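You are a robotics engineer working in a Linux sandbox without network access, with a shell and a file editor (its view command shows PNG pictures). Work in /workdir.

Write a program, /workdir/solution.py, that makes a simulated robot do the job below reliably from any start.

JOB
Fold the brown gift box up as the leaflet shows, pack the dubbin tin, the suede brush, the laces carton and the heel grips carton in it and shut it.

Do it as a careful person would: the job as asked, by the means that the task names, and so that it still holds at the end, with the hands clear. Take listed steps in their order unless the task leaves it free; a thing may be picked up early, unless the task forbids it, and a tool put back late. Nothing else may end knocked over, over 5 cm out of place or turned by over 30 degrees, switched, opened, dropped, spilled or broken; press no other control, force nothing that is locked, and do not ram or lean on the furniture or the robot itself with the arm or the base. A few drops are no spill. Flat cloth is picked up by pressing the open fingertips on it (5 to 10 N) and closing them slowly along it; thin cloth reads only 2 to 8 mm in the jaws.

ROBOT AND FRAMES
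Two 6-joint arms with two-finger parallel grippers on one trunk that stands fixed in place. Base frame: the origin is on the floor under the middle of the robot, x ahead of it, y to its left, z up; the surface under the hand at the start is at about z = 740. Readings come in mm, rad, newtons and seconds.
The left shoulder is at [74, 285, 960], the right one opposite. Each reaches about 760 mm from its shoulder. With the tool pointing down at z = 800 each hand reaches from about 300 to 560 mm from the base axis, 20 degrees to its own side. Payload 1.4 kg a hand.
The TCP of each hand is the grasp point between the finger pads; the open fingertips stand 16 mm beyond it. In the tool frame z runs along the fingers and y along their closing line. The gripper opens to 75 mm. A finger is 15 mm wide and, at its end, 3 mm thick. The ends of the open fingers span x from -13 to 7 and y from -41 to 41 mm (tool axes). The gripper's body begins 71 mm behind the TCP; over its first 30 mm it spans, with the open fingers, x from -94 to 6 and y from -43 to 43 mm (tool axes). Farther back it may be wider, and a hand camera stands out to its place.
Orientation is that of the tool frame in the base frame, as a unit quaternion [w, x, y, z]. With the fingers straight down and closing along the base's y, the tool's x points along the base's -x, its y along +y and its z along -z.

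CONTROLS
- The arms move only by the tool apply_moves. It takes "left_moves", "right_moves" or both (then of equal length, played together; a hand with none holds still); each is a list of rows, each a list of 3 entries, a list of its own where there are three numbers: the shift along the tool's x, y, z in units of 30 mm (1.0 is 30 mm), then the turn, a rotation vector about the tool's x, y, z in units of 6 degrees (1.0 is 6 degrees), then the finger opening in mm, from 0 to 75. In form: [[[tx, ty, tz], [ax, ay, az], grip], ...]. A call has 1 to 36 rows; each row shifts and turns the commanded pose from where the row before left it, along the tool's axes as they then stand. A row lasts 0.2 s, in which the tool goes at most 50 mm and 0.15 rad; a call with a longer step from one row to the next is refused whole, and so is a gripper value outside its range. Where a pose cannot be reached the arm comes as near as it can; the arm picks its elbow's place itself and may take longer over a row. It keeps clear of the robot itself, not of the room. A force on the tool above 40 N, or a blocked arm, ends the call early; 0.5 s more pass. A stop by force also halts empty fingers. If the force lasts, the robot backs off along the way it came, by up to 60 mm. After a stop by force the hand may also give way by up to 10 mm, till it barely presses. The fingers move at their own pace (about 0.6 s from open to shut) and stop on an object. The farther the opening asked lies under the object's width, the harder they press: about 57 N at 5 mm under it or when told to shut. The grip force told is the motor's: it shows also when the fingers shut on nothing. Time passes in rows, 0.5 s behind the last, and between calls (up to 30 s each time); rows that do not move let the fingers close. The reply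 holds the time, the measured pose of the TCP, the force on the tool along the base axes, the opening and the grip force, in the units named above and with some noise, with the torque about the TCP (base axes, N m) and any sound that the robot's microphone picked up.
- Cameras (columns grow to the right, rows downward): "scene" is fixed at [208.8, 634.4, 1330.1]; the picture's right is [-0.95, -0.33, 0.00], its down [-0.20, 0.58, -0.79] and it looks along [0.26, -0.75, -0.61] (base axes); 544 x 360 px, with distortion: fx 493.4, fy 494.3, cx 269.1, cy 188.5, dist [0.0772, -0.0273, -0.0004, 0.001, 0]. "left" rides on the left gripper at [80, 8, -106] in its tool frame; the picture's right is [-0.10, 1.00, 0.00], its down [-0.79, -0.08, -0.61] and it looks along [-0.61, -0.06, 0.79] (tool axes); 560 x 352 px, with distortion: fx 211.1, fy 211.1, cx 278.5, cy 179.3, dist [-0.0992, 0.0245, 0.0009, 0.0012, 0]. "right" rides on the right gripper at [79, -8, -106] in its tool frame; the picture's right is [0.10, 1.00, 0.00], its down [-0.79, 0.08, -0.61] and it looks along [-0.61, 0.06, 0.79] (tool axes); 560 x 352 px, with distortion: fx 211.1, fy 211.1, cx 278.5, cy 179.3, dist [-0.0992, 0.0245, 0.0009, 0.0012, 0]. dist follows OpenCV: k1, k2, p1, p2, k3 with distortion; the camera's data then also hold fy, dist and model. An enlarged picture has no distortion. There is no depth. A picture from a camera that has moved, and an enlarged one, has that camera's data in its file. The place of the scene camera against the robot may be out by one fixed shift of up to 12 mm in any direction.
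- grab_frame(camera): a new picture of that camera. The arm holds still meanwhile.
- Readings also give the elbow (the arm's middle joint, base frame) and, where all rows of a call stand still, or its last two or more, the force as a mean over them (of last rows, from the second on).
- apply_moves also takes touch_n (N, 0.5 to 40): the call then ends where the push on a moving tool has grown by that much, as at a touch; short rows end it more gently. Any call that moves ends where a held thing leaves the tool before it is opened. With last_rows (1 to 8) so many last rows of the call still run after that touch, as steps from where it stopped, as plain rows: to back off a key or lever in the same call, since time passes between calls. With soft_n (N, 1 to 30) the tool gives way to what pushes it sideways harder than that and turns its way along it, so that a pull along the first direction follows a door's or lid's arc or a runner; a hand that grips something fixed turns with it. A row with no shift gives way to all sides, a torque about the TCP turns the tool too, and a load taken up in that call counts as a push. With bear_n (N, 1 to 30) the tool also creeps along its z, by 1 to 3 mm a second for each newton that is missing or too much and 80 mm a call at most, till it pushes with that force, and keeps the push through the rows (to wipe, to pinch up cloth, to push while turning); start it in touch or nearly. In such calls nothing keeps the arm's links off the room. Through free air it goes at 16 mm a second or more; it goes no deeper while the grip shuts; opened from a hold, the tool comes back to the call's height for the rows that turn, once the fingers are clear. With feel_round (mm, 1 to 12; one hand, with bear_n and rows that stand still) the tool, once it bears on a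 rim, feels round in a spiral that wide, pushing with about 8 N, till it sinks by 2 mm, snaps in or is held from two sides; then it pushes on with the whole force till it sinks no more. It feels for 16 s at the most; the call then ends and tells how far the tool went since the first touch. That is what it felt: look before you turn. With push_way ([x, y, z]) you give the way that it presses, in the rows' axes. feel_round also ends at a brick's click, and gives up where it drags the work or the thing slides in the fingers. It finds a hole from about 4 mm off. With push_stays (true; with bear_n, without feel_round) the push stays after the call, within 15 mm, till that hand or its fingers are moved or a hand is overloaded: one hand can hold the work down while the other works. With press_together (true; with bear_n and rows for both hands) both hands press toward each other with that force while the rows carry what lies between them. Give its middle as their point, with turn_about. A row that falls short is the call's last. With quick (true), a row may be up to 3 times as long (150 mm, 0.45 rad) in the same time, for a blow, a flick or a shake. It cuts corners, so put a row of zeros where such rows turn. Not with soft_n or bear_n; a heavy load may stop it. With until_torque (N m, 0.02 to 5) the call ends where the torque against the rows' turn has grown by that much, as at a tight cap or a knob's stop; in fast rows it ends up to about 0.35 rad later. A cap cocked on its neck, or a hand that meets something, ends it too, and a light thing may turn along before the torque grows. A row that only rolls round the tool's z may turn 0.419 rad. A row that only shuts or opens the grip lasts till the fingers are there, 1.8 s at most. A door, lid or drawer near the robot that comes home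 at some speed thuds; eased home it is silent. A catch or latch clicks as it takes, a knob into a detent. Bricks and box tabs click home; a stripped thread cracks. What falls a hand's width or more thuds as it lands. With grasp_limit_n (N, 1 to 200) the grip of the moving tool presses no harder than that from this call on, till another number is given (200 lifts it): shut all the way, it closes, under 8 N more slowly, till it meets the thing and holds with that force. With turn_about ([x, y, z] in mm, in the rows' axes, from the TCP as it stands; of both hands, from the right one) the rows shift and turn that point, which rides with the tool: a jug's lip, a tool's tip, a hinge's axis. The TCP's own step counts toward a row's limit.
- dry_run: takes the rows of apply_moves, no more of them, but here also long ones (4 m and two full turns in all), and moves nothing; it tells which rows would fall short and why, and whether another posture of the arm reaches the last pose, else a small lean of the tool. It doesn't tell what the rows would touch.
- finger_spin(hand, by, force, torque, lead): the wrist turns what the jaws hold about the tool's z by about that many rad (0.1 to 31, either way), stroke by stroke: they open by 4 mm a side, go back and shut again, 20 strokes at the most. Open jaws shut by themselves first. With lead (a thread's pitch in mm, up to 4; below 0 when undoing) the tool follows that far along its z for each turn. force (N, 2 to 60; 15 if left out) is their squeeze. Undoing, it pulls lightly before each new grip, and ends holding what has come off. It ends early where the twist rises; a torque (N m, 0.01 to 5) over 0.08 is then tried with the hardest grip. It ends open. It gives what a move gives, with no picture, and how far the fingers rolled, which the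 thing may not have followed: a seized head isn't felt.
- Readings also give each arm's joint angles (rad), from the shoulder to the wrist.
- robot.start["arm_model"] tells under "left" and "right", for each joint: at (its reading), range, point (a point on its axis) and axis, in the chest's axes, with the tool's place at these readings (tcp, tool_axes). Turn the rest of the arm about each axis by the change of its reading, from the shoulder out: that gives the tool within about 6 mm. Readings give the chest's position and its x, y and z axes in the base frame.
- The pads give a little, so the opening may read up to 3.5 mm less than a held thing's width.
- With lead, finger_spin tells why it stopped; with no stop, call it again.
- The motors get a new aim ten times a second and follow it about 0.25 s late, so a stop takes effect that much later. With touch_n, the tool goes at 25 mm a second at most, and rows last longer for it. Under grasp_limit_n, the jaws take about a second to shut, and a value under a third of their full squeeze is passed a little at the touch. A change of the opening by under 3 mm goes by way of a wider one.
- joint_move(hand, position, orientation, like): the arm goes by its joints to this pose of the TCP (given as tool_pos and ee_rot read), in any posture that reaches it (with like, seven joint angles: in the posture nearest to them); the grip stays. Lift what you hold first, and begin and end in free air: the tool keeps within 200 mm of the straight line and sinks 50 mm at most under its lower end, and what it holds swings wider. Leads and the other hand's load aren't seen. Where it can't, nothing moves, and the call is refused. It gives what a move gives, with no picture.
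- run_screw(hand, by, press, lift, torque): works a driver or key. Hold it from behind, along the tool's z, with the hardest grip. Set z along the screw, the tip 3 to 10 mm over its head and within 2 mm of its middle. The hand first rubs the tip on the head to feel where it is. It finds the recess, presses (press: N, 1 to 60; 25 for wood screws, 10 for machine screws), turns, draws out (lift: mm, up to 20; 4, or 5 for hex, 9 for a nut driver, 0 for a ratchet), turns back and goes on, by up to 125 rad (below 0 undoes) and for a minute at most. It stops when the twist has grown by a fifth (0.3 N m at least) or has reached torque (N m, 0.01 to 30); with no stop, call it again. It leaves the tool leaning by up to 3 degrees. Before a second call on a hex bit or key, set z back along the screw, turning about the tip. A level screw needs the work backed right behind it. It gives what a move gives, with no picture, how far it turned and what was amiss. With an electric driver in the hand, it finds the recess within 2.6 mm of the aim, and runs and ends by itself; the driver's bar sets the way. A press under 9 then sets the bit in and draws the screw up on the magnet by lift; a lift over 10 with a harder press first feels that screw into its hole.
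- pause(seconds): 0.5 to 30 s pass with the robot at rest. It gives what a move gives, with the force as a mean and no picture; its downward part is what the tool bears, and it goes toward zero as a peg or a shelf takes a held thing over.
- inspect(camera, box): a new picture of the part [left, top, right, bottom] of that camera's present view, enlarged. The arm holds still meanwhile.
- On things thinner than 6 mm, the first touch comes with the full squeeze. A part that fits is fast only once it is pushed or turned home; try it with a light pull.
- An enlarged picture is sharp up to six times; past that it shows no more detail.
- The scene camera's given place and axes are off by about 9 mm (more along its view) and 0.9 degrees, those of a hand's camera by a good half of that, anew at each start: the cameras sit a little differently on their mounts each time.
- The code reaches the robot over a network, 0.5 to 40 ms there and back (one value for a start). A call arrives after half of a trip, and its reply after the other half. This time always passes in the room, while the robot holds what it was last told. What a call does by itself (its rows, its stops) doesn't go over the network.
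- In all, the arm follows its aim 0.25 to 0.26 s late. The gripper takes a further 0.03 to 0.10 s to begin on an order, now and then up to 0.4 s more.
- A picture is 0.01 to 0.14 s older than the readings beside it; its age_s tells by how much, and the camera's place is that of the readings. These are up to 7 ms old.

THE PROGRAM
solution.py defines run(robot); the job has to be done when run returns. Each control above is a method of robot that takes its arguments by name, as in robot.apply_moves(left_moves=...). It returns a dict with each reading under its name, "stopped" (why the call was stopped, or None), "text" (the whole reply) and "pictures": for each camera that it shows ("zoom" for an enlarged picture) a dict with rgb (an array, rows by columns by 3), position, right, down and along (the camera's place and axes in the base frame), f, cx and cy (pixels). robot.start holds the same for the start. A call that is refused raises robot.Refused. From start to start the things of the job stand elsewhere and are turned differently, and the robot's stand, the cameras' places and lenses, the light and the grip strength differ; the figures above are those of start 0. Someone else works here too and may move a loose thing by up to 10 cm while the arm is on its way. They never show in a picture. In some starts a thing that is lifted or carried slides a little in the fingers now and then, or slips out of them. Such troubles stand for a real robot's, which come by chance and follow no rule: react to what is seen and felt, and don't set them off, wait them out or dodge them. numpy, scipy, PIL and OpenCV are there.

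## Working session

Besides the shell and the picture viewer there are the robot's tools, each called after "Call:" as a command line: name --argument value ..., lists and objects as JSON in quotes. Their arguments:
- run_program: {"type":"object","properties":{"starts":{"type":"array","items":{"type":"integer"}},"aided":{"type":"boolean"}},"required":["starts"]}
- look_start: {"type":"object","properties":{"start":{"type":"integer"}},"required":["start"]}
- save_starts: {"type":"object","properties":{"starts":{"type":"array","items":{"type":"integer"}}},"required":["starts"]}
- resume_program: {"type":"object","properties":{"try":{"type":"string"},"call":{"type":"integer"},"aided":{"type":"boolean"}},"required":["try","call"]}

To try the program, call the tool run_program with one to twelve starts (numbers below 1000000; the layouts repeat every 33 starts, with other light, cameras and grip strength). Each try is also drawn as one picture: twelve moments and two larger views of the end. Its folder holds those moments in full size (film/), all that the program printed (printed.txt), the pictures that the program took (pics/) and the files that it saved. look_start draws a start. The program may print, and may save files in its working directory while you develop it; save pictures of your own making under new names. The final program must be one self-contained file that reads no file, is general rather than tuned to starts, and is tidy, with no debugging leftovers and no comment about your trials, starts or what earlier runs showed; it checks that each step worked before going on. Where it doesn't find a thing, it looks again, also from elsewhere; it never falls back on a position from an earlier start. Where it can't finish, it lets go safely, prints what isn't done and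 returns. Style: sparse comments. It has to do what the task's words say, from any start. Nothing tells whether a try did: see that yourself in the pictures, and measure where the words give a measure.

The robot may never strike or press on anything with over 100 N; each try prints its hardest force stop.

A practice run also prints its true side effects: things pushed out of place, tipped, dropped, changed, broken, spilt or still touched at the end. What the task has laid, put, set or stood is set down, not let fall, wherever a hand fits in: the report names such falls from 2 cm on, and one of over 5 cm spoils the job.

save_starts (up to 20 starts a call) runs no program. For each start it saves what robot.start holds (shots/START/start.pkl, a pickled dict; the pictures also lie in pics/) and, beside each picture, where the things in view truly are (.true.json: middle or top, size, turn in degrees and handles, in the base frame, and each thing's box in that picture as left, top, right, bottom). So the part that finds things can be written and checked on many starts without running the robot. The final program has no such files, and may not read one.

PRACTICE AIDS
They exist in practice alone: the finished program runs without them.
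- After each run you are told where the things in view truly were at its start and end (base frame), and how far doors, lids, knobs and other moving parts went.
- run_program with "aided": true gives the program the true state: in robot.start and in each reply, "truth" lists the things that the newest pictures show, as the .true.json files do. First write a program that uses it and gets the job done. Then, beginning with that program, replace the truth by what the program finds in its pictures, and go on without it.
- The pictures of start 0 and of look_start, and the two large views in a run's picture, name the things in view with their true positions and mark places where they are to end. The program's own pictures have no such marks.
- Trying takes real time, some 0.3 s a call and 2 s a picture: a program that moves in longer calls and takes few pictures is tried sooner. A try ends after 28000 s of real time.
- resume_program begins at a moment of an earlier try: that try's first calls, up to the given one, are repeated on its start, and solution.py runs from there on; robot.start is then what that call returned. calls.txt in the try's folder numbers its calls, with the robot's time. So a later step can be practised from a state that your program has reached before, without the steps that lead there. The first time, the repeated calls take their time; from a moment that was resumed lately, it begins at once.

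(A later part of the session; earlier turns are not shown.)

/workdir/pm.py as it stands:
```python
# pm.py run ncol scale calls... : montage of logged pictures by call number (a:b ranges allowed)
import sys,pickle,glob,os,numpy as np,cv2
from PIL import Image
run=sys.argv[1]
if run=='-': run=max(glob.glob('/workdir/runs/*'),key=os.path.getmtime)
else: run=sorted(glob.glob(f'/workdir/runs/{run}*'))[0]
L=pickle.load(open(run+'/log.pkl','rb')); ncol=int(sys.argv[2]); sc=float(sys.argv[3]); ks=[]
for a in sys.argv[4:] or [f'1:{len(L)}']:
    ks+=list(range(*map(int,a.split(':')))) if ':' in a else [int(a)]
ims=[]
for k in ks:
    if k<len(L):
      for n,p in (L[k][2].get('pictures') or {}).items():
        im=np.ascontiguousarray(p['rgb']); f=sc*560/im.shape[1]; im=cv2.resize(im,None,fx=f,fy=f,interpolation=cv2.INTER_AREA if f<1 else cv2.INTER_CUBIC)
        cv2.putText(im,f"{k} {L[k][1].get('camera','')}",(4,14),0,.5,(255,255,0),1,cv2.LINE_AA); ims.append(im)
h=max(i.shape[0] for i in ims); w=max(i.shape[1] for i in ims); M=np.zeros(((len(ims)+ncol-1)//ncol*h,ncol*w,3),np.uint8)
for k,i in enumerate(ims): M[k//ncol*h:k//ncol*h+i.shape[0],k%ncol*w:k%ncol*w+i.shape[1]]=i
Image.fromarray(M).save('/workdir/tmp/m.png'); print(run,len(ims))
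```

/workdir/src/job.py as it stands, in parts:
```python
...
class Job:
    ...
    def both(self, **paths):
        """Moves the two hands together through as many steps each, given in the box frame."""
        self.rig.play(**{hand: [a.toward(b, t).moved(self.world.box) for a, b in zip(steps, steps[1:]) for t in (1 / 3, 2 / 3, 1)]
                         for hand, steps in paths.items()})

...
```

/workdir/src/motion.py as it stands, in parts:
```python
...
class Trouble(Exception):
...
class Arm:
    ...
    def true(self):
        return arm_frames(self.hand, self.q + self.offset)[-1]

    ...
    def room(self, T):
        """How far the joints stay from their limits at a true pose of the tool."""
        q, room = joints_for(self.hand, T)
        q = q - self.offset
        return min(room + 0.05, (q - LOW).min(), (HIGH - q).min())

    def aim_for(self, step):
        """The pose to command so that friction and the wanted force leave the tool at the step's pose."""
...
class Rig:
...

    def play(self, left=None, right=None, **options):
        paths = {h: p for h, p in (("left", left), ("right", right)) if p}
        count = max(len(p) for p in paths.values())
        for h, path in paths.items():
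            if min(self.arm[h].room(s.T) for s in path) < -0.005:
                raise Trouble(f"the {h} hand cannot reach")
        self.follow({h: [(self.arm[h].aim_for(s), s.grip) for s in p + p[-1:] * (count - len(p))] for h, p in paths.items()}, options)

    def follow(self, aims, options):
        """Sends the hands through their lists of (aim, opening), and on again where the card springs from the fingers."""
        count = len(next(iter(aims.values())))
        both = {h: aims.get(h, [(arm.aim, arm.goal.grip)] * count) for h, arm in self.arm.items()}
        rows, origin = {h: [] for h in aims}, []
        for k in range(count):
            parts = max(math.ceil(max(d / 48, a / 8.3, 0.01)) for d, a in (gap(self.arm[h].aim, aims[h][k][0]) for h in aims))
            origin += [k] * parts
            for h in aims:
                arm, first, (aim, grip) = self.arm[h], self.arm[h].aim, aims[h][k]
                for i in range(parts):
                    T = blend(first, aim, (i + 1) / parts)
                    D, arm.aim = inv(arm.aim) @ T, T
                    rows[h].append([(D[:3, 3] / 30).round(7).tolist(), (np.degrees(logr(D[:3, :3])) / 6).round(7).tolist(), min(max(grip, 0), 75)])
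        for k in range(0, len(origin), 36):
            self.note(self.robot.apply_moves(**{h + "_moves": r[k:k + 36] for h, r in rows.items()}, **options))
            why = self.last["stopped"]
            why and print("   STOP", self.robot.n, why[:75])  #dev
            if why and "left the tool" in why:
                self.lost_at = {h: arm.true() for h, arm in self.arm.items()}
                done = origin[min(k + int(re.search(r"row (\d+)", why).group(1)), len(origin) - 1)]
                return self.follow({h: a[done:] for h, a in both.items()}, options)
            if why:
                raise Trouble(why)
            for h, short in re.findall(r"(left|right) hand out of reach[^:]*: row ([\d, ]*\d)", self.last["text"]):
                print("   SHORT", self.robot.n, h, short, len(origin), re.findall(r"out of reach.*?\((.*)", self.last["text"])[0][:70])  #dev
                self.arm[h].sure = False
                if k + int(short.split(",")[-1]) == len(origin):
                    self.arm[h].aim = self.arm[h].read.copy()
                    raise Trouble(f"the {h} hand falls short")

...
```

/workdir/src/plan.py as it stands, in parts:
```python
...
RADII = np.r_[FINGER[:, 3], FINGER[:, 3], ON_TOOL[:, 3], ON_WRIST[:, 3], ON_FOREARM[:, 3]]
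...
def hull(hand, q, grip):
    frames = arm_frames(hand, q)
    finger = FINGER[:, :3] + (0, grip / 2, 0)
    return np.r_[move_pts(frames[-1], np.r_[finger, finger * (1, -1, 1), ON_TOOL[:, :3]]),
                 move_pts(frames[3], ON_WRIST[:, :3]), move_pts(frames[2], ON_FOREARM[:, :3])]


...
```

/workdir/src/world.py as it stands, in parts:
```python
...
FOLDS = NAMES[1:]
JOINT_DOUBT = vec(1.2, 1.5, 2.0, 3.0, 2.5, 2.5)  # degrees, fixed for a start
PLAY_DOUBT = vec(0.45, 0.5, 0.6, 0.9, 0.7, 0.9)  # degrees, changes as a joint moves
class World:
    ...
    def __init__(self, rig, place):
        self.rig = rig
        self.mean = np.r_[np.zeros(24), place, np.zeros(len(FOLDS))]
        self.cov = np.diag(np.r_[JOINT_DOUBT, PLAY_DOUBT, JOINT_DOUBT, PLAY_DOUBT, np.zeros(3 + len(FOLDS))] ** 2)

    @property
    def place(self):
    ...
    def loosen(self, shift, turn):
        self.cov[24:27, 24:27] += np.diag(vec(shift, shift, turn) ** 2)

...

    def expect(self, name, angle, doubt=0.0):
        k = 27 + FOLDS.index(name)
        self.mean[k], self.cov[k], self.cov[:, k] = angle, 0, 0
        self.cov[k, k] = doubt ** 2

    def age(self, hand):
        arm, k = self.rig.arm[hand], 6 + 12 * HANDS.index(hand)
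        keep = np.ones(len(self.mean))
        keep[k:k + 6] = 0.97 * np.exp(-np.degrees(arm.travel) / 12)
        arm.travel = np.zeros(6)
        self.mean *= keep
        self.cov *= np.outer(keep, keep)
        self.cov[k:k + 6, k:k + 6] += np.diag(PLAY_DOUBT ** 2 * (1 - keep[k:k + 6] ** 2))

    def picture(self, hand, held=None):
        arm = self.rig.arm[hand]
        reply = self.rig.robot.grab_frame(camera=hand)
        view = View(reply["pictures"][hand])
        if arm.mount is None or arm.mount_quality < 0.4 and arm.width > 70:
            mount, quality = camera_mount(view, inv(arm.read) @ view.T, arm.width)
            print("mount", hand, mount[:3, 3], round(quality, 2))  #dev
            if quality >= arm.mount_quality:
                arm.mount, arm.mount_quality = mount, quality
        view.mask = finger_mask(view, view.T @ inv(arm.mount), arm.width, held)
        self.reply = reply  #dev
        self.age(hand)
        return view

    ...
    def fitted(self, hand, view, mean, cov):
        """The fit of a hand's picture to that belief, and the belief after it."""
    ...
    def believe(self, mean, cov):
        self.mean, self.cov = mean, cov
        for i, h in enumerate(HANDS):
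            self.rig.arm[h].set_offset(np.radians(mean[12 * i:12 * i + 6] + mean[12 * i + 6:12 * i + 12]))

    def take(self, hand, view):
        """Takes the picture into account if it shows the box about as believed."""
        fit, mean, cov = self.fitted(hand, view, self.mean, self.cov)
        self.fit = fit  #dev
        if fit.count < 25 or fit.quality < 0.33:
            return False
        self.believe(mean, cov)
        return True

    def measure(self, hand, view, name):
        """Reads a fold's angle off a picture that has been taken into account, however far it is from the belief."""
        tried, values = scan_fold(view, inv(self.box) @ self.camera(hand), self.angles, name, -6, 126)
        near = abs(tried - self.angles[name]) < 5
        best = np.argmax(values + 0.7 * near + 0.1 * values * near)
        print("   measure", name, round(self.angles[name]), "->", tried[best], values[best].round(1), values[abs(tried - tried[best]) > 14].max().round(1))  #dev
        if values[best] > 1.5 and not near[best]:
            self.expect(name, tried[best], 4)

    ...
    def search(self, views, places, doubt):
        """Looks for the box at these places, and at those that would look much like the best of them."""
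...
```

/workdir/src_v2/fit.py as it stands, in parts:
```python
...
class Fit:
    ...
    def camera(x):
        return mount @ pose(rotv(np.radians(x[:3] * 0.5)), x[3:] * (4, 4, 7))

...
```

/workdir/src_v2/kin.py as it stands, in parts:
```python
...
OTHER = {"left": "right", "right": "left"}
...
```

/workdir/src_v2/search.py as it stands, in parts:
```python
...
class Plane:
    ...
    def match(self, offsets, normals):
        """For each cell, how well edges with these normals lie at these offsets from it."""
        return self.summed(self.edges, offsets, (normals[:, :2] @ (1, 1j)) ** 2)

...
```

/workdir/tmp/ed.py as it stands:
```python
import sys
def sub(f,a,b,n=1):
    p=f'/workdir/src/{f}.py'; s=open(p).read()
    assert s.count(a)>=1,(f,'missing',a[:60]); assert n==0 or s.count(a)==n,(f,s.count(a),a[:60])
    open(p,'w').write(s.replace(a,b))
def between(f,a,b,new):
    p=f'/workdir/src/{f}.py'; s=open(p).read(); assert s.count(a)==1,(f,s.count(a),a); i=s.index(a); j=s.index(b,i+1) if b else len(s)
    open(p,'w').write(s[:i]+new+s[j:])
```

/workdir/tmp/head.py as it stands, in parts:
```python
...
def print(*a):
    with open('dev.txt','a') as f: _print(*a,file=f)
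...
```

```bash
cd /workdir; grep -hE "look" runs/076*/dev.txt | grep -v "!" | sed -E 's/.*q=([0-9.]+) n=([0-9]+).*/\1/' | sort | uniq -c | awk '{printf "%s:%s ", $2,$1}'; echo; grep -E "BAD" runs/076*/dev.txt | grep -v '!fw' | sed -E 's/ +/ /g; s/runs.076_//; s/.dev.txt//' | cut -c1-170 | head -20; ./py pm.py 076_start35 2 1.0 481 485; cp tmp/m.png tmp/m1.png;  ./py pm.py 076_start38 2 1.0 388 407
```

```text
0.33:2 0.34:2 0.35:6 0.36:5 0.37:7 0.38:10 0.39:18 0.40:15 0.41:26 0.42:34 0.43:31 0.44:47 0.45:49 0.46:36 0.47:38 0.48:26 0.49:22 0.50:15 0.51:12 0.52:9 0.53:5 0.54:9 0.55:5 0.56:2 0.57:6 0.58:2 TROUBLE:1 TROUBLE:1 TROUBLE:1 TROUBLE:1 TROUBLE:1 TROUBLE:1 TROUBLE:1 TROUBLE:1 TROUBLE:1 TROUBLE:1 TROUBLE:1 TROUBLE:1 TROUBLE:1 TROUBLE:1 TROUBLE:1 TROUBLE:1 TROUBLE:1 TROUBLE:1 TROUBLE:1 TROUBLE:1 TROUBLE:1 TROUBLE:1 TROUBLE:1 TROUBLE:1 TROUBLE:1 TROUBLE:1 TROUBLE:1 TROUBLE:2 TROUBLE:1 TROUBLE:1 TROUBLE:1 TROUBLE:2 TROUBLE:1 TROUBLE:1 TROUBLE:1 TROUBLE:1 TROUBLE:1 TROUBLE:1 TROUBLE:1 TROUBLE:1 TROUBLE:1 
start35:485 look left BAD q=0.32 n=215 d[-6, -9]-2 !Rfe~91 box[424, -42, 741]y264t0 iw=-1 wt=14 Rbe=84 Lbe=78 Rs=83 Lfe=69 Rfe=86 Ls=80
start35:504 look left BAD q=0.30 n=192 d[-7, -11]-1 !Rfe~91 box[424, -42, 741]y264t0 iw=-1 wt=14 Rbe=84 Lbe=78 Lfe=69 Rs=83 Rfe=86
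start35:523 look left BAD q=0.32 n=208 d[-7, -11]-1 !Rfe~90 box[424, -41, 741]y264t0 iw=-1 wt=14 Rbe=84 Lbe=78 Lfe=69 Rfe=86 Rs=83
start35:542 look left BAD q=0.33 n=233 d[-6, -11]-1 !Rfe~90 box[424, -41, 741]y264t0 iw=-1 wt=14 Rbe=84 Lbe=78 Rfe=86 Rs=83 Ls=80
/workdir/runs/076_start35 2
/workdir/runs/076_start38 2
```

View /workdir/tmp/m1.png

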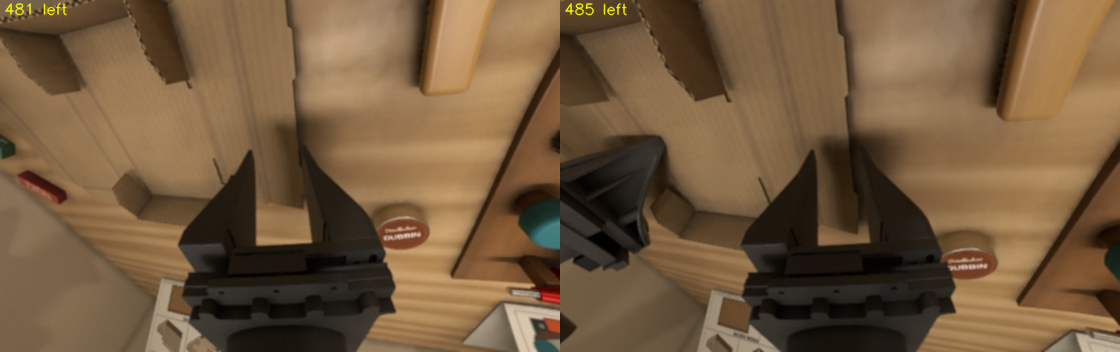

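View /workdir/tmp/m.png

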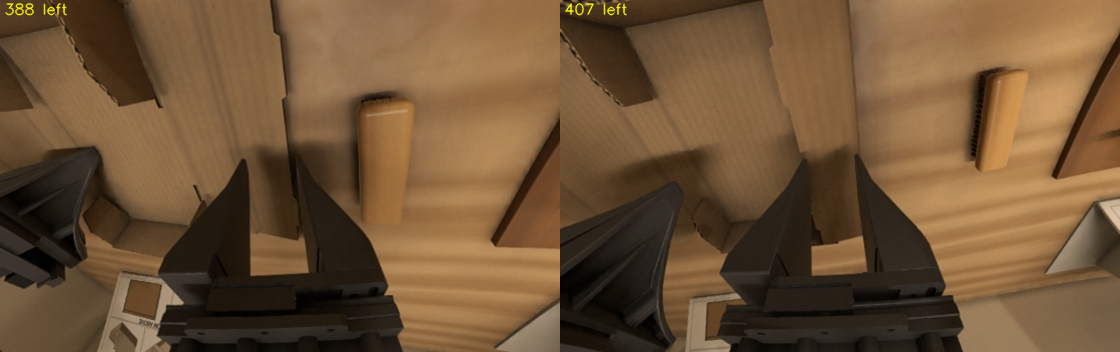

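```bash
cd /workdir; f(){ sed -E 's/ +/ /g; s/ at \[[^]]*\]//; s/box\[[^ ]* [^ ]* [^ ]* //; s/ (Lw|Rw|iw|wt|fw|flap|bw|lid|[LR][fb]e)=-?[0-9]\b//g' | cut -c1-$1; }; echo 54; sed -n '/CKPT find/,/CKPT fold-sides/p' runs/076_start54/dev.txt | grep -E "way|rest|tipped|TROUBLE|STOP" | f 120 | head -60
```

```text
54
way ('side', 1) 9.2 right 1 0 [-35. 101.5 1.5]
 rest 0 foot 26 slant -2.0 span -25.7 outward 2.6 5.3
 rest 0 foot 26 slant 0.0 span -3.0 outward -3.3 6.8
37 tipped err [ -2.4 -8. -13.1] F [ 3.3 2.8 20.5] w 31.5 0.0 box[449, -124, 741]y-6t0
 rest 11 foot 26 slant 0.0 span 2.5 outward -3.1 11.6
50 tipped err [ -6.2 -13.8 -9.3] F [ 2.3 0.6 23.7] w 31.3 0.1 box[449, -123, 741]y-6t0
 rest 6 foot 26 slant 0.0 span -1.9 outward -2.0 6.1
65 tipped err [-0.4 -7.6 -8.6] F [ 1.7 0.3 21.7] w 31.7 0.0 box[450, -123, 741]y-6t0
 rest 6 foot 26 slant 0.0 span -24.8 outward 1.6 5.3
 rest 5 foot 26 slant 2.0 span -26.7 outward -9.6 1.1
 rest 6 foot 26 slant 0.30000000000000004 span -4.8 outward -1.4 6.6
102 tipped err [ 1.1 -7.2 -8.8] F [ 2.3 2.1 22.2] w 29.8 0.1 box[450, -124, 741]y-5t0
 rest 13 foot 27 slant 0.30000000000000004 span 0.6 outward -5.3 9.2
115 tipped err [ -0.5 -11.3 -8.2] F [ 0. -0.2 22.5] w 31.9 0.0 box[451, -123, 741]y-5t0
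TROUBLE 118 Trouble("the ('side', 1) does not come up") ['fold_sides2133', 'fold_side2127', 'fold_up1868']
way ('side', 1) 6.3 right 1 0 [-35. 101.5 1.5]
 rest 6 foot 26 slant -2.0 span -2.9 outward -3.5 6.0
136 tipped err [ 4.9 -3.8 -6.5] F [ 0.7 0.6 20.9] w 34.2 0.0 Ls=5
 rest 14 foot 27 slant -2.0 span -9.9 outward -4.1 16.7
149 tipped err [ 5.4 0.8 -8.7] F [-0.1 1.1 18.4] w 31.5 0.1 Ls=7
 rest 19 foot 28 slant -2.0 span -1.9 outward -2.0 17.9
162 tipped err [-2.8 -6.1 -7.5] F [ 2.5 1.5 20.6] w 32.5 0.1 Ls=7
 rest 12 foot 26 slant -2.0 span 0.0 outward -5.5 10.0
175 tipped err [ 3.4 5.8 -4.5] F [ 0.7 4. 19.1] w 48.5 4.5 Ls=38
 rest 19 foot 28 slant -2.0 span -2.1 outward -6.3 12.7
188 tipped err [ 0.4 8. -6.2] F [-0.6 2.5 18.6] w 39.3 2.8 Ls=39
 rest 19 foot 28 slant -2.0 span -4.8 outward -6.2 9.0
201 tipped err [ 7.9 8.3 -5.5] F [ 0.7 3.6 16.8] w 40.3 3.1 Ls=40
 rest 18 foot 28 slant -2.0 span -6.3 outward -4.6 7.5
214 tipped err [ 4.5 2. -2.8] F [ 1.9 2.5 21.2] w 51.9 5.9 Ls=60
 rest 30 foot 31 slant -2.0 span -8.2 outward -9.4 5.5
227 tipped err [ 2.4 -8.2 -5.6] F [-0.8 1.2 20.3] w 35.9 0.1 Ls=101
TROUBLE 230 Trouble("the ('side', 1) does not come up") ['fold_sides2133', 'fold_side2127', 'fold_up1868']
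way ('side', 1) 6.1 right 1 10 [-35. 101.5 1.5]
 rest 55 foot 42 slant -2.0 span -12.9 outward -11.0 0.1
246 tipped err [ 0.8 1.8 -3.8] F [ 2.4 3.7 17.7] w 29.6 0.1 Ls=125
 rest 72 foot 42 slant -2.0 span -11.5 outward -13.0 0.8
261 tipped err [ 2.1 1.3 -2.9] F [ 1.1 2. 19. ] w 29.6 0.0 Ls=130
 rest 74 foot 42 slant -2.0 span -6.9 outward -11.8 0.0
276 tipped err [ 1.9 1.2 -3.4] F [-0.4 2.7 18. ] w 29.4 0.1 Ls=129
 rest 75 foot 42 slant -2.0 span -6.2 outward -13.8 0.4
291 tipped err [ 0.6 0.1 -2.7] F [ 2.2 2.5 18.4] w 29.6 0.1 Ls=132
 rest 76 foot 42 slant -2.0 span -3.1 outward -12.8 0.3
306 tipped err [-2.4 -0.6 -2.2] F [ 0.6 2.5 17.4] w 32.8 0.1 Ls=129
way ('side', -1) 10.0 right -1 0 [ 0. -101.5 1.5]
 rest 0 foot 26 slant -2.0 span -2.0 outward 0.0 6.2
325 tipped err [ 5.6 3.2 -7.5] F [ 3.3 2.2 23.7] w 30.4 0.0 Rs=3
 rest 5 foot 26 slant -2.0 span -3.9 outward -0.3 7.1
340 tipped err [ 5.9 -7.6 -2. ] F [-2.6 -3.3 25.3] w 51.0 6.3 Rs=40
 rest 16 foot 27 slant -2.0 span -4.4 outward -4.0 19.5
353 tipped err [ 4.5 -6. -4. ] F [-4. -2.4 26.2] w 47.2 7.0 Rs=55
 STOP 361 stopped in row 5 (right hand): the force on the tool passed its limit at 40
TROUBLE 361 Trouble('stopped in row 5 (right hand): the force on the tool passed its limit at 40 N (the readings are fro
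way ('side', -1) 9.0 right -1 10 [ 0. -101.5 1.5]
 rest 29 foot 30 slant -2.0 span -3.6 outward -5.5 6.4
379 tipped err [-5.7 6.7 -3.3] F [-3. -1.8 24.3] w 35.7 0.0 Rs=97
 rest 55 foot 42 slant -2.0 span -17.8 outward -12.1 1.3
392 tipped err [-4.3 -0.8 -2.3] F [ 0.3 -0.6 22.9] w 29.2 0.1 Rs=127 Ls=80
 rest 74 foot 42 slant -2.0 span -6.3 outward -13.3 1.6
407 tipped err [-1. 1.5 -1.3] F [-3.7 -4.2 24.1] w 29.6 3.4 Rs=136 Ls=80
```

```bash
cd /workdir; f(){ sed -E 's/ +/ /g; s/box\[[^ ]* [^ ]* [^ ]* //; s/ (Ls|Rs|Lw|Rw|iw|wt|fw|flap|bw|lid|[LR][fb]e)=-?[0-9]+\b//g' | cut -c1-$1; }; echo 54; sed -n '/CKPT fold-sides/,/CKPT turn/p' runs/076_start54/dev.txt | f 150 | head -50; echo 47;  sed -n '/CKPT fold-sides/,/CKPT turn/p' runs/076_start47/dev.txt | grep -E "SHORT|STOP|TROUBLE|shift|pick" | f 170
```

```text
54
CKPT fold-sides-up call 414
 cpu 31 real 971
pick heel grips carton 6.2 right 0 0 [ 420. -315.4] 92 [ 421.8 -373.8] 0
 find heel grips carton 0.54 [ 425. -330.4 90. ] 0 [ 5. -15.]
pick heel grips carton 6.2 right 0 0 [ 425. -330.4] 90 [ 421.8 -373.8] 0
 carry 17 87
425 gripped at [ -40.6 -177.9 8.5] err [ 0.5 0. -1.5] F [-5.2 -1.6 2.4] w 35.1 26.8
433 down at [ -40.4 -222.5 11.5] err [ 4.4 -1.3 2.5] F [1.1 0.5 8.1] w 34.6 28.6
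 find heel grips carton 0.61 [ 429.3 -376.2 180.5] 0 [ 7.5 -2.5]
pick dubbin tin 6.4 left 0 0 [486.8 140.3] -90 [421.8 196.2] -90
 find dubbin tin 0.47 [485. 142.8 0. ] 8 [-1.8 2.5]
pick dubbin tin 6.4 left 0 0 [485. 142.8] -90 [421.8 196.2] -90
 carry 11 88
448 gripped at [ 21.3 295.9 9.1] err [-2.8 1.3 -0.9] F [-9.2 4.1 1.3] w 52.5 28.1
458 down at [-38.7 348.7 8.8] err [-0.2 -1.2 -0.2] F [1.2 0.1 7.7] w 52.5 27.5
 find dubbin tin 0.46 [421.8 200.6 0. ] 8 [0. 4.3]
pick suede brush -5.9 left 45 0 [628.8 104.6] 6 [521.8 176.2] 0
 find suede brush 0.29 [631.3 107.1 5.5] 0 [2.5 2.5]
pick suede brush -5.9 left 45 0 [631.3 107.1] 6 [521.8 176.2] 0
 carry 16 88
471 gripped at [172.7 256.3 16.2] err [ 2.7 -1. 3.2] F [-3.4 1.3 0. ] w 27.3 28.5
 STOP 473 stopped in row 12 (left hand): the held thing left the tool; the commanded 
 DROPPED [567.4 145.4 808. ]
 find suede brush 0.28 [588.5 174.7 7.5] 0 [21.1 29.3]
pick suede brush -2.9 left 30 0 [588.5 174.7] 7 [521.8 176.2] 0
 find suede brush 0.05 [600.3 235.1 90. ] -8 [11.8 60.4]
 find suede brush 0.06 [543.5 291.2 0. ] -8 [-45. 116.5]
486 look left ok q=0.38 n=141 d[3, 6]+1
486 look right ok q=0.58 n=239 d[3, 6]+1
 seen suede brush [0.12, 0.24, 586.03, 172.34, 9.5]
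490 look left ok q=0.54 n=284 d[3, 6]+1
490 look right ok q=0.50 n=299 d[3, 5]+1
 seen suede brush [0.27, 0.27, 587.83, 174.14, 9.5]
pick suede brush -3.0 left 30 0 [587.8 174.1] 10 [521.8 176.2] 0
 find suede brush 0.04 [622.1 235.9 97. ] 8 [34.3 61.8]
 find suede brush 0.08 [635. 181.6 13. ] 0 [47.2 7.5]
497 look left ok q=0.39 n=133 d[3, 5]+1
497 look right ok q=0.57 n=224 d[3, 5]+1
 seen suede brush [0.13, 0.25, 585.71, 171.37, 9.5]
501 look left ok q=0.53 n=290 d[3, 5]+1
501 look right ok q=0.49 n=302 d[3, 4]+1
 seen suede brush [0.13, 0.25, 585.71, 171.37, 9.5]
505 look left ok q=0.53 n=272 d[3, 4]+1
505 look right ok q=0.50 n=316 d[3, 4]+1
 seen suede brush [0.2, 0.25, 585.71, 171.37, 9.5]
pick suede brush -3.0 left 30 0 [585.7 171.4] 10 [521.8 176.2] 0
 find suede brush 0.06 [607.5 121.4 88. ] -8 [ 21.8 -50. ]
 find suede brush 0.1 [648.2 184.6 15. ] 8 [62.5 13.2]
512 look left ok q=0.40 n=127 d[3, 4]+1
512 look right ok q=0.58 n=225 d[3, 5]+1
47
pick laces carton 8.2 right 0 0 [ 402.3 -342.1] 41 [ 412.7 -363.8] 0
pick laces carton 8.2 right 0 0 [ 397.3 -349.6] 40 [ 412.7 -363.8] 0
pick heel grips carton 1.9 right 0 0 [ 281.7 -284.6] -49 [ 312.7 -363.8] -90
pick heel grips carton 1.9 right 0 0 [ 278.5 -284.6] -49 [ 312.7 -363.8] -90
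 STOP 229 stopped in row 2 (right hand): the force on the tool passed its limit at 40
TROUBLE 229 Trouble('stopped in row 2 (right hand): the force on the tool passed its limit at 40 N (the readings are from ['place_box2137', 'shift_box1711', 'clear_way177
pick heel grips carton 1.9 right 0 0 [ 278.5 -284.6] -49 [ 312.7 -363.8] -90
pick heel grips carton 2.2 right 0 0 [ 311.7 -366.8] -89 [ 312.7 -363.8] -90
pick heel grips carton 1.9 right 0 0 [ 306.7 -368.6] -90 [ 312.7 -363.8] -90
pick suede brush -0.8 left 30 0 [557. 107.1] 34 [472.7 176.2] 0
pick suede brush -0.8 left 30 0 [556.7 104.5] 34 [472.7 176.2] 0
pick suede brush -0.7 left 30 0 [555.9 104.6] 32 [472.7 176.2] 0
pick suede brush -0.7 left 30 0 [565.1 102.4] 32 [472.7 176.2] 0
shift right [ 0. 101.5 1.5] -1 10 [400. -31.8 -98. ]
```

```bash
cd /workdir; cat > tmp/h1.py <<'E'
import re,glob,sys
for d in sorted(glob.glob('runs/'+sys.argv[1]+'*')):
    L=open(d+'/dev.txt').read().split('\n'); out=[]; way=''
    for i,l in enumerate(L):
        if l.startswith('way'): way=l; out.append('|'+re.sub(r"way \(?'?(\w+)'?,? ?(-?1\))? \S+ (\w)\w+ (-?1) (-?\d+).*",r'\1 \3\4/\5',l)) if re.search('side|wing|flap',l) else None
        m=re.match(r'\s+rest (\S+) foot (\S+) slant (\S+) span (\S+) outward (\S+)',l)
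        if m and float(m[1])<25:
            t=next((x for x in L[i+1:i+4] if 'tipped' in x),'')
            w=re.search(r' w (\S+) (\S+)',t)
            out.append(f"r{m[1]} s{float(m[3]):.0f} d{float(m[4]):.0f} o{float(m[5]):.0f}:"+(('HELD' if float(w[2])>2.5 else 'slip')+w[1][:2] if w else 'miss'))
    print(d[-2:],', '.join(out).replace(', |',' |')[:620])
E
python3 tmp/h1.py 076
```

```text
33 |side r1/0, r0 s-2 d0 o-1:slip30, r12 s-2 d-5 o-3:HELD48, r21 s-2 d1 o-5:HELD49 |side r-1/0, r0 s-2 d-1 o0:slip37, r11 s-2 d-5 o-5:HELD55, r24 s-2 d-3 o-7:slip34
34 |side r1/0, r0 s-2 d1 o-1:HELD59, r21 s-2 d2 o-5:HELD51 |side r-1/0, r0 s-2 d-1 o-1:slip32, r8 s-2 d-1 o-6:HELD58, r22 s-2 d-1 o-6:HELD52
35 |side l1/20, r0 s-2 d-9 o5:HELD50, r15 s-2 d-3 o-5:HELD50 |side r-1/20, r0 s-2 d-3 o-2:slip31, r5 s-2 d-10 o3:slip25, r3 s-2 d-5 o1:slip28, r4 s-2 d-12 o4:slip23, r2 s-2 d-11 o4:slip24, r2 s-2 d-4 o-1:slip29, r4 s-2 d-11 o4:slip23, r2 s-2 d-25 o5:miss |side l1/30 |side r-1/10, r3 s-2 d-7 o2:HELD49, r10 s-2 d-3 o-5:HELD54, r17 s-2 d-2 o-6:HELD50, r22 s-2 d-2 o-6:HELD44 |side r-1/20
38 |side r1/0, r0 s-2 d-2 o-2:slip34, r12 s-2 d1 o-5:HELD59, r24 s-2 d-1 o-5:slip37 |side r-1/0, r0 s-2 d-2 o-1:slip35, r11 s-2 d-3 o-7:HELD56
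41 |side r-1/20, r0 s-2 d-2 o0:HELD58, r19 s-2 d-2 o-7:HELD52 |side l1/20, r0 s-2 d-5 o0:slip29, r-3 s-2 d-4 o1:HELD54, r18 s-2 d-2 o-5:HELD51
43 |side r-1/0, r0 s-2 d1 o2:slip31, r14 s-2 d-1 o-7:HELD56 |side l1/20, r0 s-2 d-4 o-0:HELD55, r18 s-2 d-1 o-5:HELD54
47 |side r-1/0, r0 s-2 d2 o0:slip31, r6 s-2 d-1 o-1:HELD58, r20 s-2 d-2 o-6:HELD49 |side l1/20, r0 s-2 d1 o-0:HELD62, r14 s-2 d-4 o-6:HELD54, r21 s-2 d-2 o-6:HELD54
50 |side r1/0, r0 s-2 d-1 o-1:slip31, r12 s-2 d-1 o-6:HELD41, r16 s-2 d-2 o-5:HELD42, r19 s-2 d-2 o-5:HELD46, r23 s-2 d-5 o-6:HELD39 |side r-1/0, r0 s-2 d-0 o-0:slip32, r12 s-2 d1 o-4:miss |side r-1/10, r11 s-2 d-3 o-5:slip42
54 |side r1/0, r0 s-2 d-26 o3:miss, r0 s0 d-3 o-3:slip31, r11 s0 d2 o-3:slip31, r6 s0 d-2 o-2:slip31, r6 s0 d-25 o2:miss, r5 s2 d-27 o-10:miss, r6 s0 d-5 o-1:slip29, r13 s0 d1 o-5:slip31 |side r1/0, r6 s-2 d-3 o-4:slip34, r14 s-2 d-10 o-4:slip31, r19 s-2 d-2 o-2:slip32, r12 s-2 d0 o-6:HELD48, r19 s-2 d-2 o-6:HELD39, r19 s-2 d-5 o-6:HELD40, r18 s-2 d-6 o-5:HELD51 |side r1/10 |side r-1/0, r0 s-2 d-2 o0:slip30, r5 s-2 d-4 o-0:HELD51, r16 s-2 d-4 o-4:HELD47 |side r-1/10
59 |side r-1/0, r0 s-2 d-3 o-2:slip31, r10 s-2 d-4 o-5:HELD52, r19 s-2 d-2 o-5:slip36 |side r1/0, r0 s-2 d-6 o-0:slip30, r13 s-2 d2 o-4:HELD53, r21 s-2 d1 o-6:HELD46
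```

```bash
cd /workdir; ls runs/076_start54 | grep -v ^ck; ./py - <<'E'
import pickle
L=pickle.load(open('runs/076_start54/log.pkl','rb'))
print([(i,l[0]) for i,l in enumerate(L) if 462<i<496 and l[0]=='grab_frame'])
for i in (472,473,474): print(i,L[i][2].get('stopped'),L[i][2].get('heard'),L[i][2].get('left_gripper_width'))
E
./py pm.py 076_start54 2 1.0 463:484; cat src/search.py | sed -n 55,142p
```

```text
calls.txt
dev.txt
film
film.png
log.pkl
meta.pkl
pics
printed.txt
solution.py
[(463, 'grab_frame'), (471, 'grab_frame'), (479, 'grab_frame'), (481, 'grab_frame'), (485, 'grab_frame'), (486, 'grab_frame'), (489, 'grab_frame'), (490, 'grab_frame'), (493, 'grab_frame')]
472 None None 27.3
473 stopped in row 12 (left hand): the held thing left the tool; the commanded pose is now the measured one None 0.0
474 None None 0.0
/workdir/runs/076_start54 4
    plane, maps = Plane(view, camera, TABLE + 2, centre, radius + 200, 3.0), []
    down = View({"rgb": view.rgb[:1, :1], "right": EY, "down": EX, "along": -EZ, "position": camera[:3, 3], "f": 200, "cx": 9e3, "cy": 9e3})
    down.size = vec(18e3, 18e3)
    for turn in turns:
        sight = Sight(down, inv(lying((*centre[:2], turn))) @ down.T, angles, 0)
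        maps.append(plane.match(down.on_level(sight.px, plane.z)[:, :2] - centre[:2], sight.normal[:, ::-1]))
    return plane.peaks(np.array(maps), turns, centre, radius, 4, 25)


def search_wall(view, camera):
    """The y at which the wood of the bench ends on the right, in a list if it is plain to see."""
    plane = Plane(view, camera, TABLE, (430, -490), 130, 2.5)
    warm = np.ma.median(np.ma.array(plane.tones[..., 1] + plane.tones[..., 2], mask=~plane.seen), 0).filled(np.nan)
    steps = np.nan_to_num(np.convolve(warm, [1] * 6 + [0] + [-1] * 6, "same") / 6)[12:-12]
    y = plane.origin[1] + plane.cell * (12 + steps.argmax())
    print("   wall step", round(y), round(float(steps.max()), 2))  #dev
    return [y] if steps.max() > 0.08 else []


# An item's top against the table round it, with the spread: log brightness, log red/green, log green/blue.
TINTS = {
    "laces carton": ((-0.25, 0.38, -0.14), (0.45, 0.17, 0.1)),
    "heel grips carton": ((-0.35, -0.48, -0.11), (0.4, 0.14, 0.08)),
    "suede brush": ((-0.03, 0.05, 0.12), (0.24, 0.05, 0.09)),
    "dubbin tin": ((-0.5, 0.24, 0.03), (0.42, 0.2, 0.22)),
}


def likeness(item, tint):
    mean, spread = TINTS[item.name]
    return 1 / (1 + ((((tint - mean) / spread) ** 2).sum(-1) / 6) ** 2)


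def item_map(item, T, plane):
    """For each cell of the plane, how well it shows the item there, as seen when it lies at T."""
    half, eye = item.size / 2, plane.camera[:3, 3]
    if item.round:
        out = np.array([(math.cos(a), math.sin(a), 0) for a in np.arange(56) * math.pi / 28])
        rim = out * half[0]
    else:
        rim, out = np.array([(s * half[k] * e + t * (EX + EY - e), s * e) for k, e in enumerate((EX, EY)) for s in (1, -1)
                             for t in np.linspace(-1, 1, int(half[1 - k] / 1.5)) * (half[1 - k] - 3)]).transpose(1, 0, 2)
    rim, out = move_pts(T, rim), out @ T[:3, :3].T

    def seen(P, z):
        return eye + (P + z * EZ - eye) * (plane.z - eye[2]) / (T[2, 3] + z - eye[2]) - T[:3, 3]

    rim -= out * (item.bristles or item.round)
    top, foot = seen(rim, item.size[2] - 2.5 * item.bristles), seen(rim, 0)
    side, across = ((foot - top) * out).sum(1) > 2.5, out @ T[:3, 1]
    parts = [plane.match(np.r_[top[k], foot[k & side]], np.r_[out[k], out[k & side]]) / (k.sum() + (k & side).sum())
             for k in (across > 0.6, across < -0.6, abs(across) <= 0.6)]
    value = 1 / np.mean([1 / (np.maximum(p, 0) + 0.04) for p in parts], 0) - 0.04
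    if item.bristles:
        band = ((top + 2 * foot) / 3)[((foot - top) * out).sum(1) > np.where(abs(across) > 0.6, 6, 18)]
        dark = plane.summed(plane.dark, np.r_[band, top - 7 * out], np.r_[np.full(len(band), 1 / (len(band) + 3)), np.full(len(top), -2 / len(top))])
        value *= np.maximum(1 - 0.5 * len(band) / (len(band) + 3) + 1.3 * dark, 0)
    return value


def fit_item(view, camera, item, place):
    """How well the picture shows the item near that place, and where."""
    plane = Plane(view, camera, TABLE + item.size[2], place, 90, 1.8)
    turns = place[2] + (vec(0) if item.round else np.arange(-8, 9, 2))
    maps = np.array([item_map(item, lying((*place[:2], turn)), plane) for turn in turns])
    value, *place = plane.peaks(maps, turns, vec(*place), 14, 1, 0)[0]
    local = abs(move_pts(inv(lying(place)), plane.points())[..., :2])
    beyond = np.linalg.norm(local, axis=2) - item.size[0] / 2 if item.round else (local - item.size[:2] / 2).max(2)
    inner, ring = (plane.tint[part & plane.seen] for part in (beyond < -5, abs(beyond - 25) < 12))
    if len(inner) < 0.6 * (beyond < -5).sum() or len(ring) < 200:
        return 0.0, vec(*place)
    table = np.median(ring[ring[:, 0] >= np.percentile(ring[:, 0], 30)], 0)
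    return value * likeness(item, np.median(inner, 0) - table), vec(*place)


def search_item(view, camera, item, low, high):
    """Likely places of the item between two corners of the table, as (value, place), the best first."""
    turns, found = vec(0) if item.round else np.arange(0, 180, 7.5), []
    for centre in product(*(np.linspace(a, b, 2 * math.ceil((b - a) / 130) + 1)[1::2] for a, b in zip(low, high))):
        d = vec(*centre, TABLE) - camera[:3, 3]
        if -d[2] < 0.5 * np.linalg.norm(d) or d @ camera[:3, 2] < 20 or not view.inside(view.pixels(d + camera[:3, 3], camera), -60):
            continue
        plane = Plane(view, camera, TABLE + item.size[2], centre, 160, 2.5)
        like = 0.3 + cv2.blur(likeness(item, cv2.blur(plane.tint, (5, 5))) * plane.seen, (5, 5))
        maps = np.array([item_map(item, lying((*centre, turn)), plane) * like for turn in turns])
        found += plane.peaks(maps, turns, vec(*centre), 94, 2, 20)
    found = [fit_item(view, camera, item, p[1:]) for p in sorted(found, reverse=True)[:6]]
    return sorted(found, key=lambda f: -f[0])
```

View /workdir/tmp/m.png

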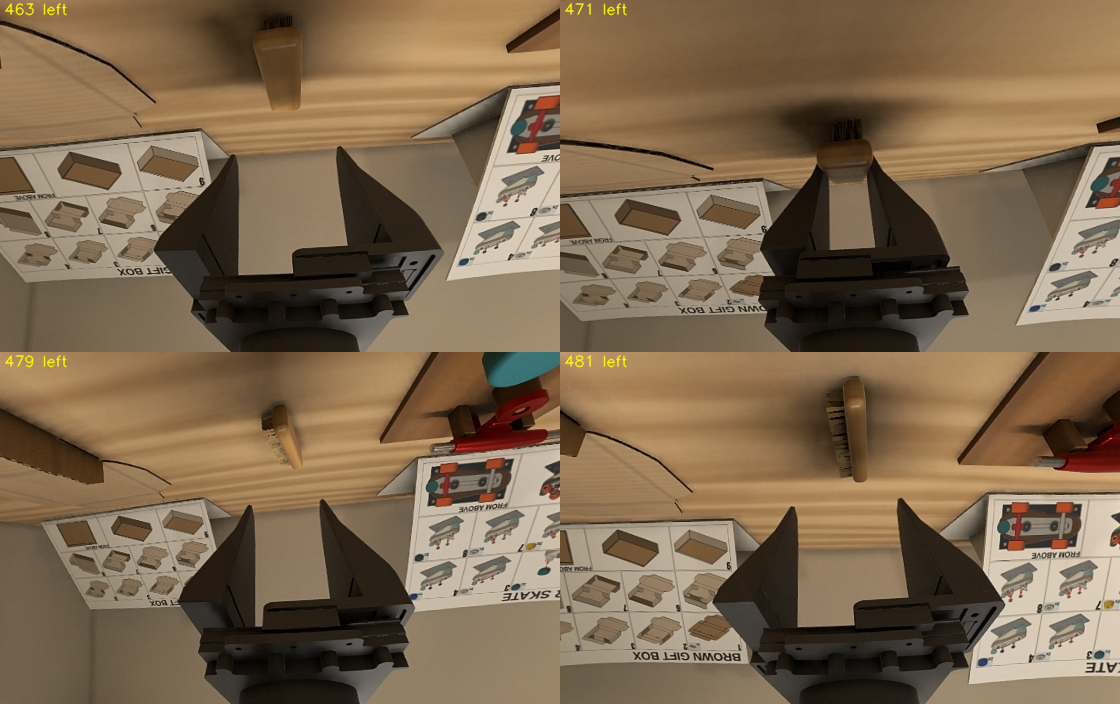

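```bash
cd /workdir; rm -rf src_v3; cp -r src src_v3; cat > tmp/p1.py <<'E'
from ed import *
# ---- motion: go on after a force stop while pressing
between('motion','    def play(self','        count = len(next','''    def play(self, left=None, right=None, **options):
        paths = {h: p for h, p in (("left", left), ("right", right)) if p}
        count = max(len(p) for p in paths.values())
        for h, path in paths.items():
            if min(self.arm[h].room(s.T) for s in path) < -0.005:
                raise Trouble(f"the {h} hand cannot reach")
        pressing = max(np.linalg.norm(s.force) for p in paths.values() for s in p) > 15
        aims = {h: [(self.arm[h].aim_for(s), s.grip) for s in p + p[-1:] * (count - len(p))] for h, p in paths.items()}
        self.follow(aims, options, 2 * pressing)

    def follow(self, aims, options, again=0, stride=48):
        """Sends the hands through their lists of (aim, opening). Goes on where the card springs from the fingers,
        and again times more gently where friction adds up with an intended press to a stop."""
''')
sub('motion','max(d / 48, a / 8.3, 0.01)','max(d / stride, a / 8.3, 0.01)')
sub('motion','''            if why and "left the tool" in why:
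                self.lost_at = {h: arm.true() for h, arm in self.arm.items()}
                done = origin[min(k + int(re.search(r"row (\\d+)", why).group(1)), len(origin) - 1)]
                return self.follow({h: a[done:] for h, a in both.items()}, options)
''','''            slipped = why and "left the tool" in why
            if slipped or why and "force" in why and again > 0:
                self.lost_at = {h: arm.true() for h, arm in self.arm.items()}
                row = re.search(r"row (\\d+)", why)
                done = origin[min(k + (int(row.group(1)) if row else 36), len(origin) - 1)]
                return self.follow({h: a[done:] for h, a in both.items()}, options, again - (not slipped), stride if slipped else 16)
''')
# ---- world: options, other hand masked
sub('world','''        self.cov = np.diag(np.r_[JOINT_DOUBT, PLAY_DOUBT, JOINT_DOUBT, PLAY_DOUBT, np.zeros(3 + len(FOLDS))] ** 2)
''','''        self.cov = np.diag(np.r_[JOINT_DOUBT, PLAY_DOUBT, JOINT_DOUBT, PLAY_DOUBT, np.zeros(3 + len(FOLDS))] ** 2)
        self.outcomes = []  # what may have become of the folds, {name: (angle, doubt)} each; the next picture decides
''')
between('world','    def expect(self','    def age(','''    def supposing(self, folds):
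        mean, cov = self.mean.copy(), self.cov.copy()
        for name, (angle, doubt) in folds.items():
            k = 27 + FOLDS.index(name)
            mean[k], cov[k], cov[:, k] = angle, 0, 0
            cov[k, k] = doubt ** 2
        return mean, cov

    def expect(self, name, angle, doubt=0.0):
        self.mean, self.cov = self.supposing({name: (angle, doubt)})

''')
sub('world','''arm.width, held)
''','''arm.width, held)
        other = self.rig.arm[OTHER[hand]]
        mask_balls(view, self.camera(hand), hull(other.hand, other.q + other.offset, other.width), RADII + 3)
''')
between('world','    def take(self','    def measure(','''    def take(self, hand, view):
        """Takes the picture into account if it shows the box about as believed."""
        priors = [self.supposing(folds) for folds in self.outcomes or [{}]]
        tried = [(*self.fitted(hand, view, *prior), prior) for prior in priors]
        fit, mean, cov, prior = max(tried, key=lambda t: (t[0].quality - 0.27) * t[0].count)
        self.fit = fit  #dev
        self.outcomes and print("   outcomes", [(round(t[0].quality, 2), t[0].count) for t in tried])  #dev
        if fit.count < 25 or fit.quality < 0.32:
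            self.mean, self.cov = prior
            return False
        self.believe(mean, cov)
        self.outcomes = []
        return True

''')
sub('world','''            self.believe(mean, cov)
        return quality > 0.41''','''            self.believe(mean, cov)
            self.loosen(8 * bool(self.outcomes), 0)
        return quality > 0.41''')
E
cd tmp && python3 p1.py; cd ..; sed -n 1,60p src/fit.py; head -20 src/kin.py
```

```text
# ---------------------------------------------------------------- fitting the card to pictures

def in_polygon(pts, poly):
    x, y = pts[..., 0, None], pts[..., 1, None]
    a, b = poly, np.roll(poly, -1, 0)
    cross = (a[:, 1] > y) != (b[:, 1] > y)
    at = a[:, 0] + (y - a[:, 1]) * (b[:, 0] - a[:, 0]) / np.where(a[:, 1] == b[:, 1], 1, b[:, 1] - a[:, 1])
    return (cross & (x < at)).sum(-1) % 2 == 1


NAMES = list(PANELS)
OUTLINES = [np.array(PANELS[n][3], float) for n in NAMES]


def card_marks(step=9.0):
    """Points along the cuts and creases: place, outward direction, panel, and the crease's panel or -1."""
    marks = []
    for k, outline in [*enumerate(OUTLINES), *((0, np.array(s)) for s in SLOTS)]:
        hole = len(outline) == 4 and k == 0 and abs(outline[0, 0]) < 60
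        for a, b in zip(outline, np.roll(outline, -1, 0)):
            length = np.linalg.norm(b - a)
            if length < 7:
                continue
            out = vec(b[1] - a[1], a[0] - b[0]) / length
            if in_polygon((a + b) / 2 + 0.3 * out, outline) != hole:
                out = -out
            n = max(1, round((length - 3) / step))
            for t in (np.arange(n) + 0.5) / n:
                p = a + (b - a) * (1.5 + t * (length - 3)) / length
                beyond = [j for j, o in enumerate(OUTLINES) if j != k and in_polygon(p + 0.5 * out, o)]
                if not beyond:
                    marks.append((*p, *out, k, -1))
                elif PANELS[NAMES[beyond[0]]][0] == NAMES[k]:
                    marks.append((*p, *out, k, beyond[0]))
    return np.array(marks)


MARKS = card_marks()


def all_panel_poses(angles):
    out = {}
    for name, (parent, point, axis, _) in PANELS.items():
        out[name] = np.eye(4) if parent is None else out[parent] @ about(
            (*point, CARD / 2), (*axis, 0), angles.get(name, 0.0))
    return np.array([out[n] for n in NAMES])


def finger_mask(view, tool, width, held=None):
    """Where the hand's own fingers and body, and the corners of what it holds, stand in its picture."""
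    mask = np.zeros(view.rgb.shape[:2], np.uint8)
    parts = [[(x, y, z) for x in (8, -95) for y in (-50, 50) for z in (-68, -80)]]
    for s in (1, -1):
        parts.append([(x, s * (width / 2 + y), z) for z, xs, ys in (
            (18, (-8, 7), (-2, 5)), (-25, (-45, 8), (-2, 14)), (-72, (-95, 8), (-2, 28))) for x in xs for y in ys])
    for part in parts + ([] if held is None else [held]):
        px = view.pixels(move_pts(tool, part))
        cv2.fillConvexPoly(mask, cv2.convexHull(np.clip(px, -5e3, 5e3).astype(np.int32)), 1)
import math
import re
from contextlib import suppress
from itertools import islice, product

import cv2
import numpy as np
from scipy import fft, ndimage
from scipy.optimize import least_squares
from scipy.spatial.distance import cdist
from scipy.spatial.transform import Rotation

# ---------------------------------------------------------------- geometry

EX, EY, EZ = np.eye(3)
DOWN = np.diag([-1.0, 1.0, -1.0])
HANDS = ("left", "right")
SIDE = {"left": 1, "right": -1}
OTHER = {"left": "right", "right": "left"}
```

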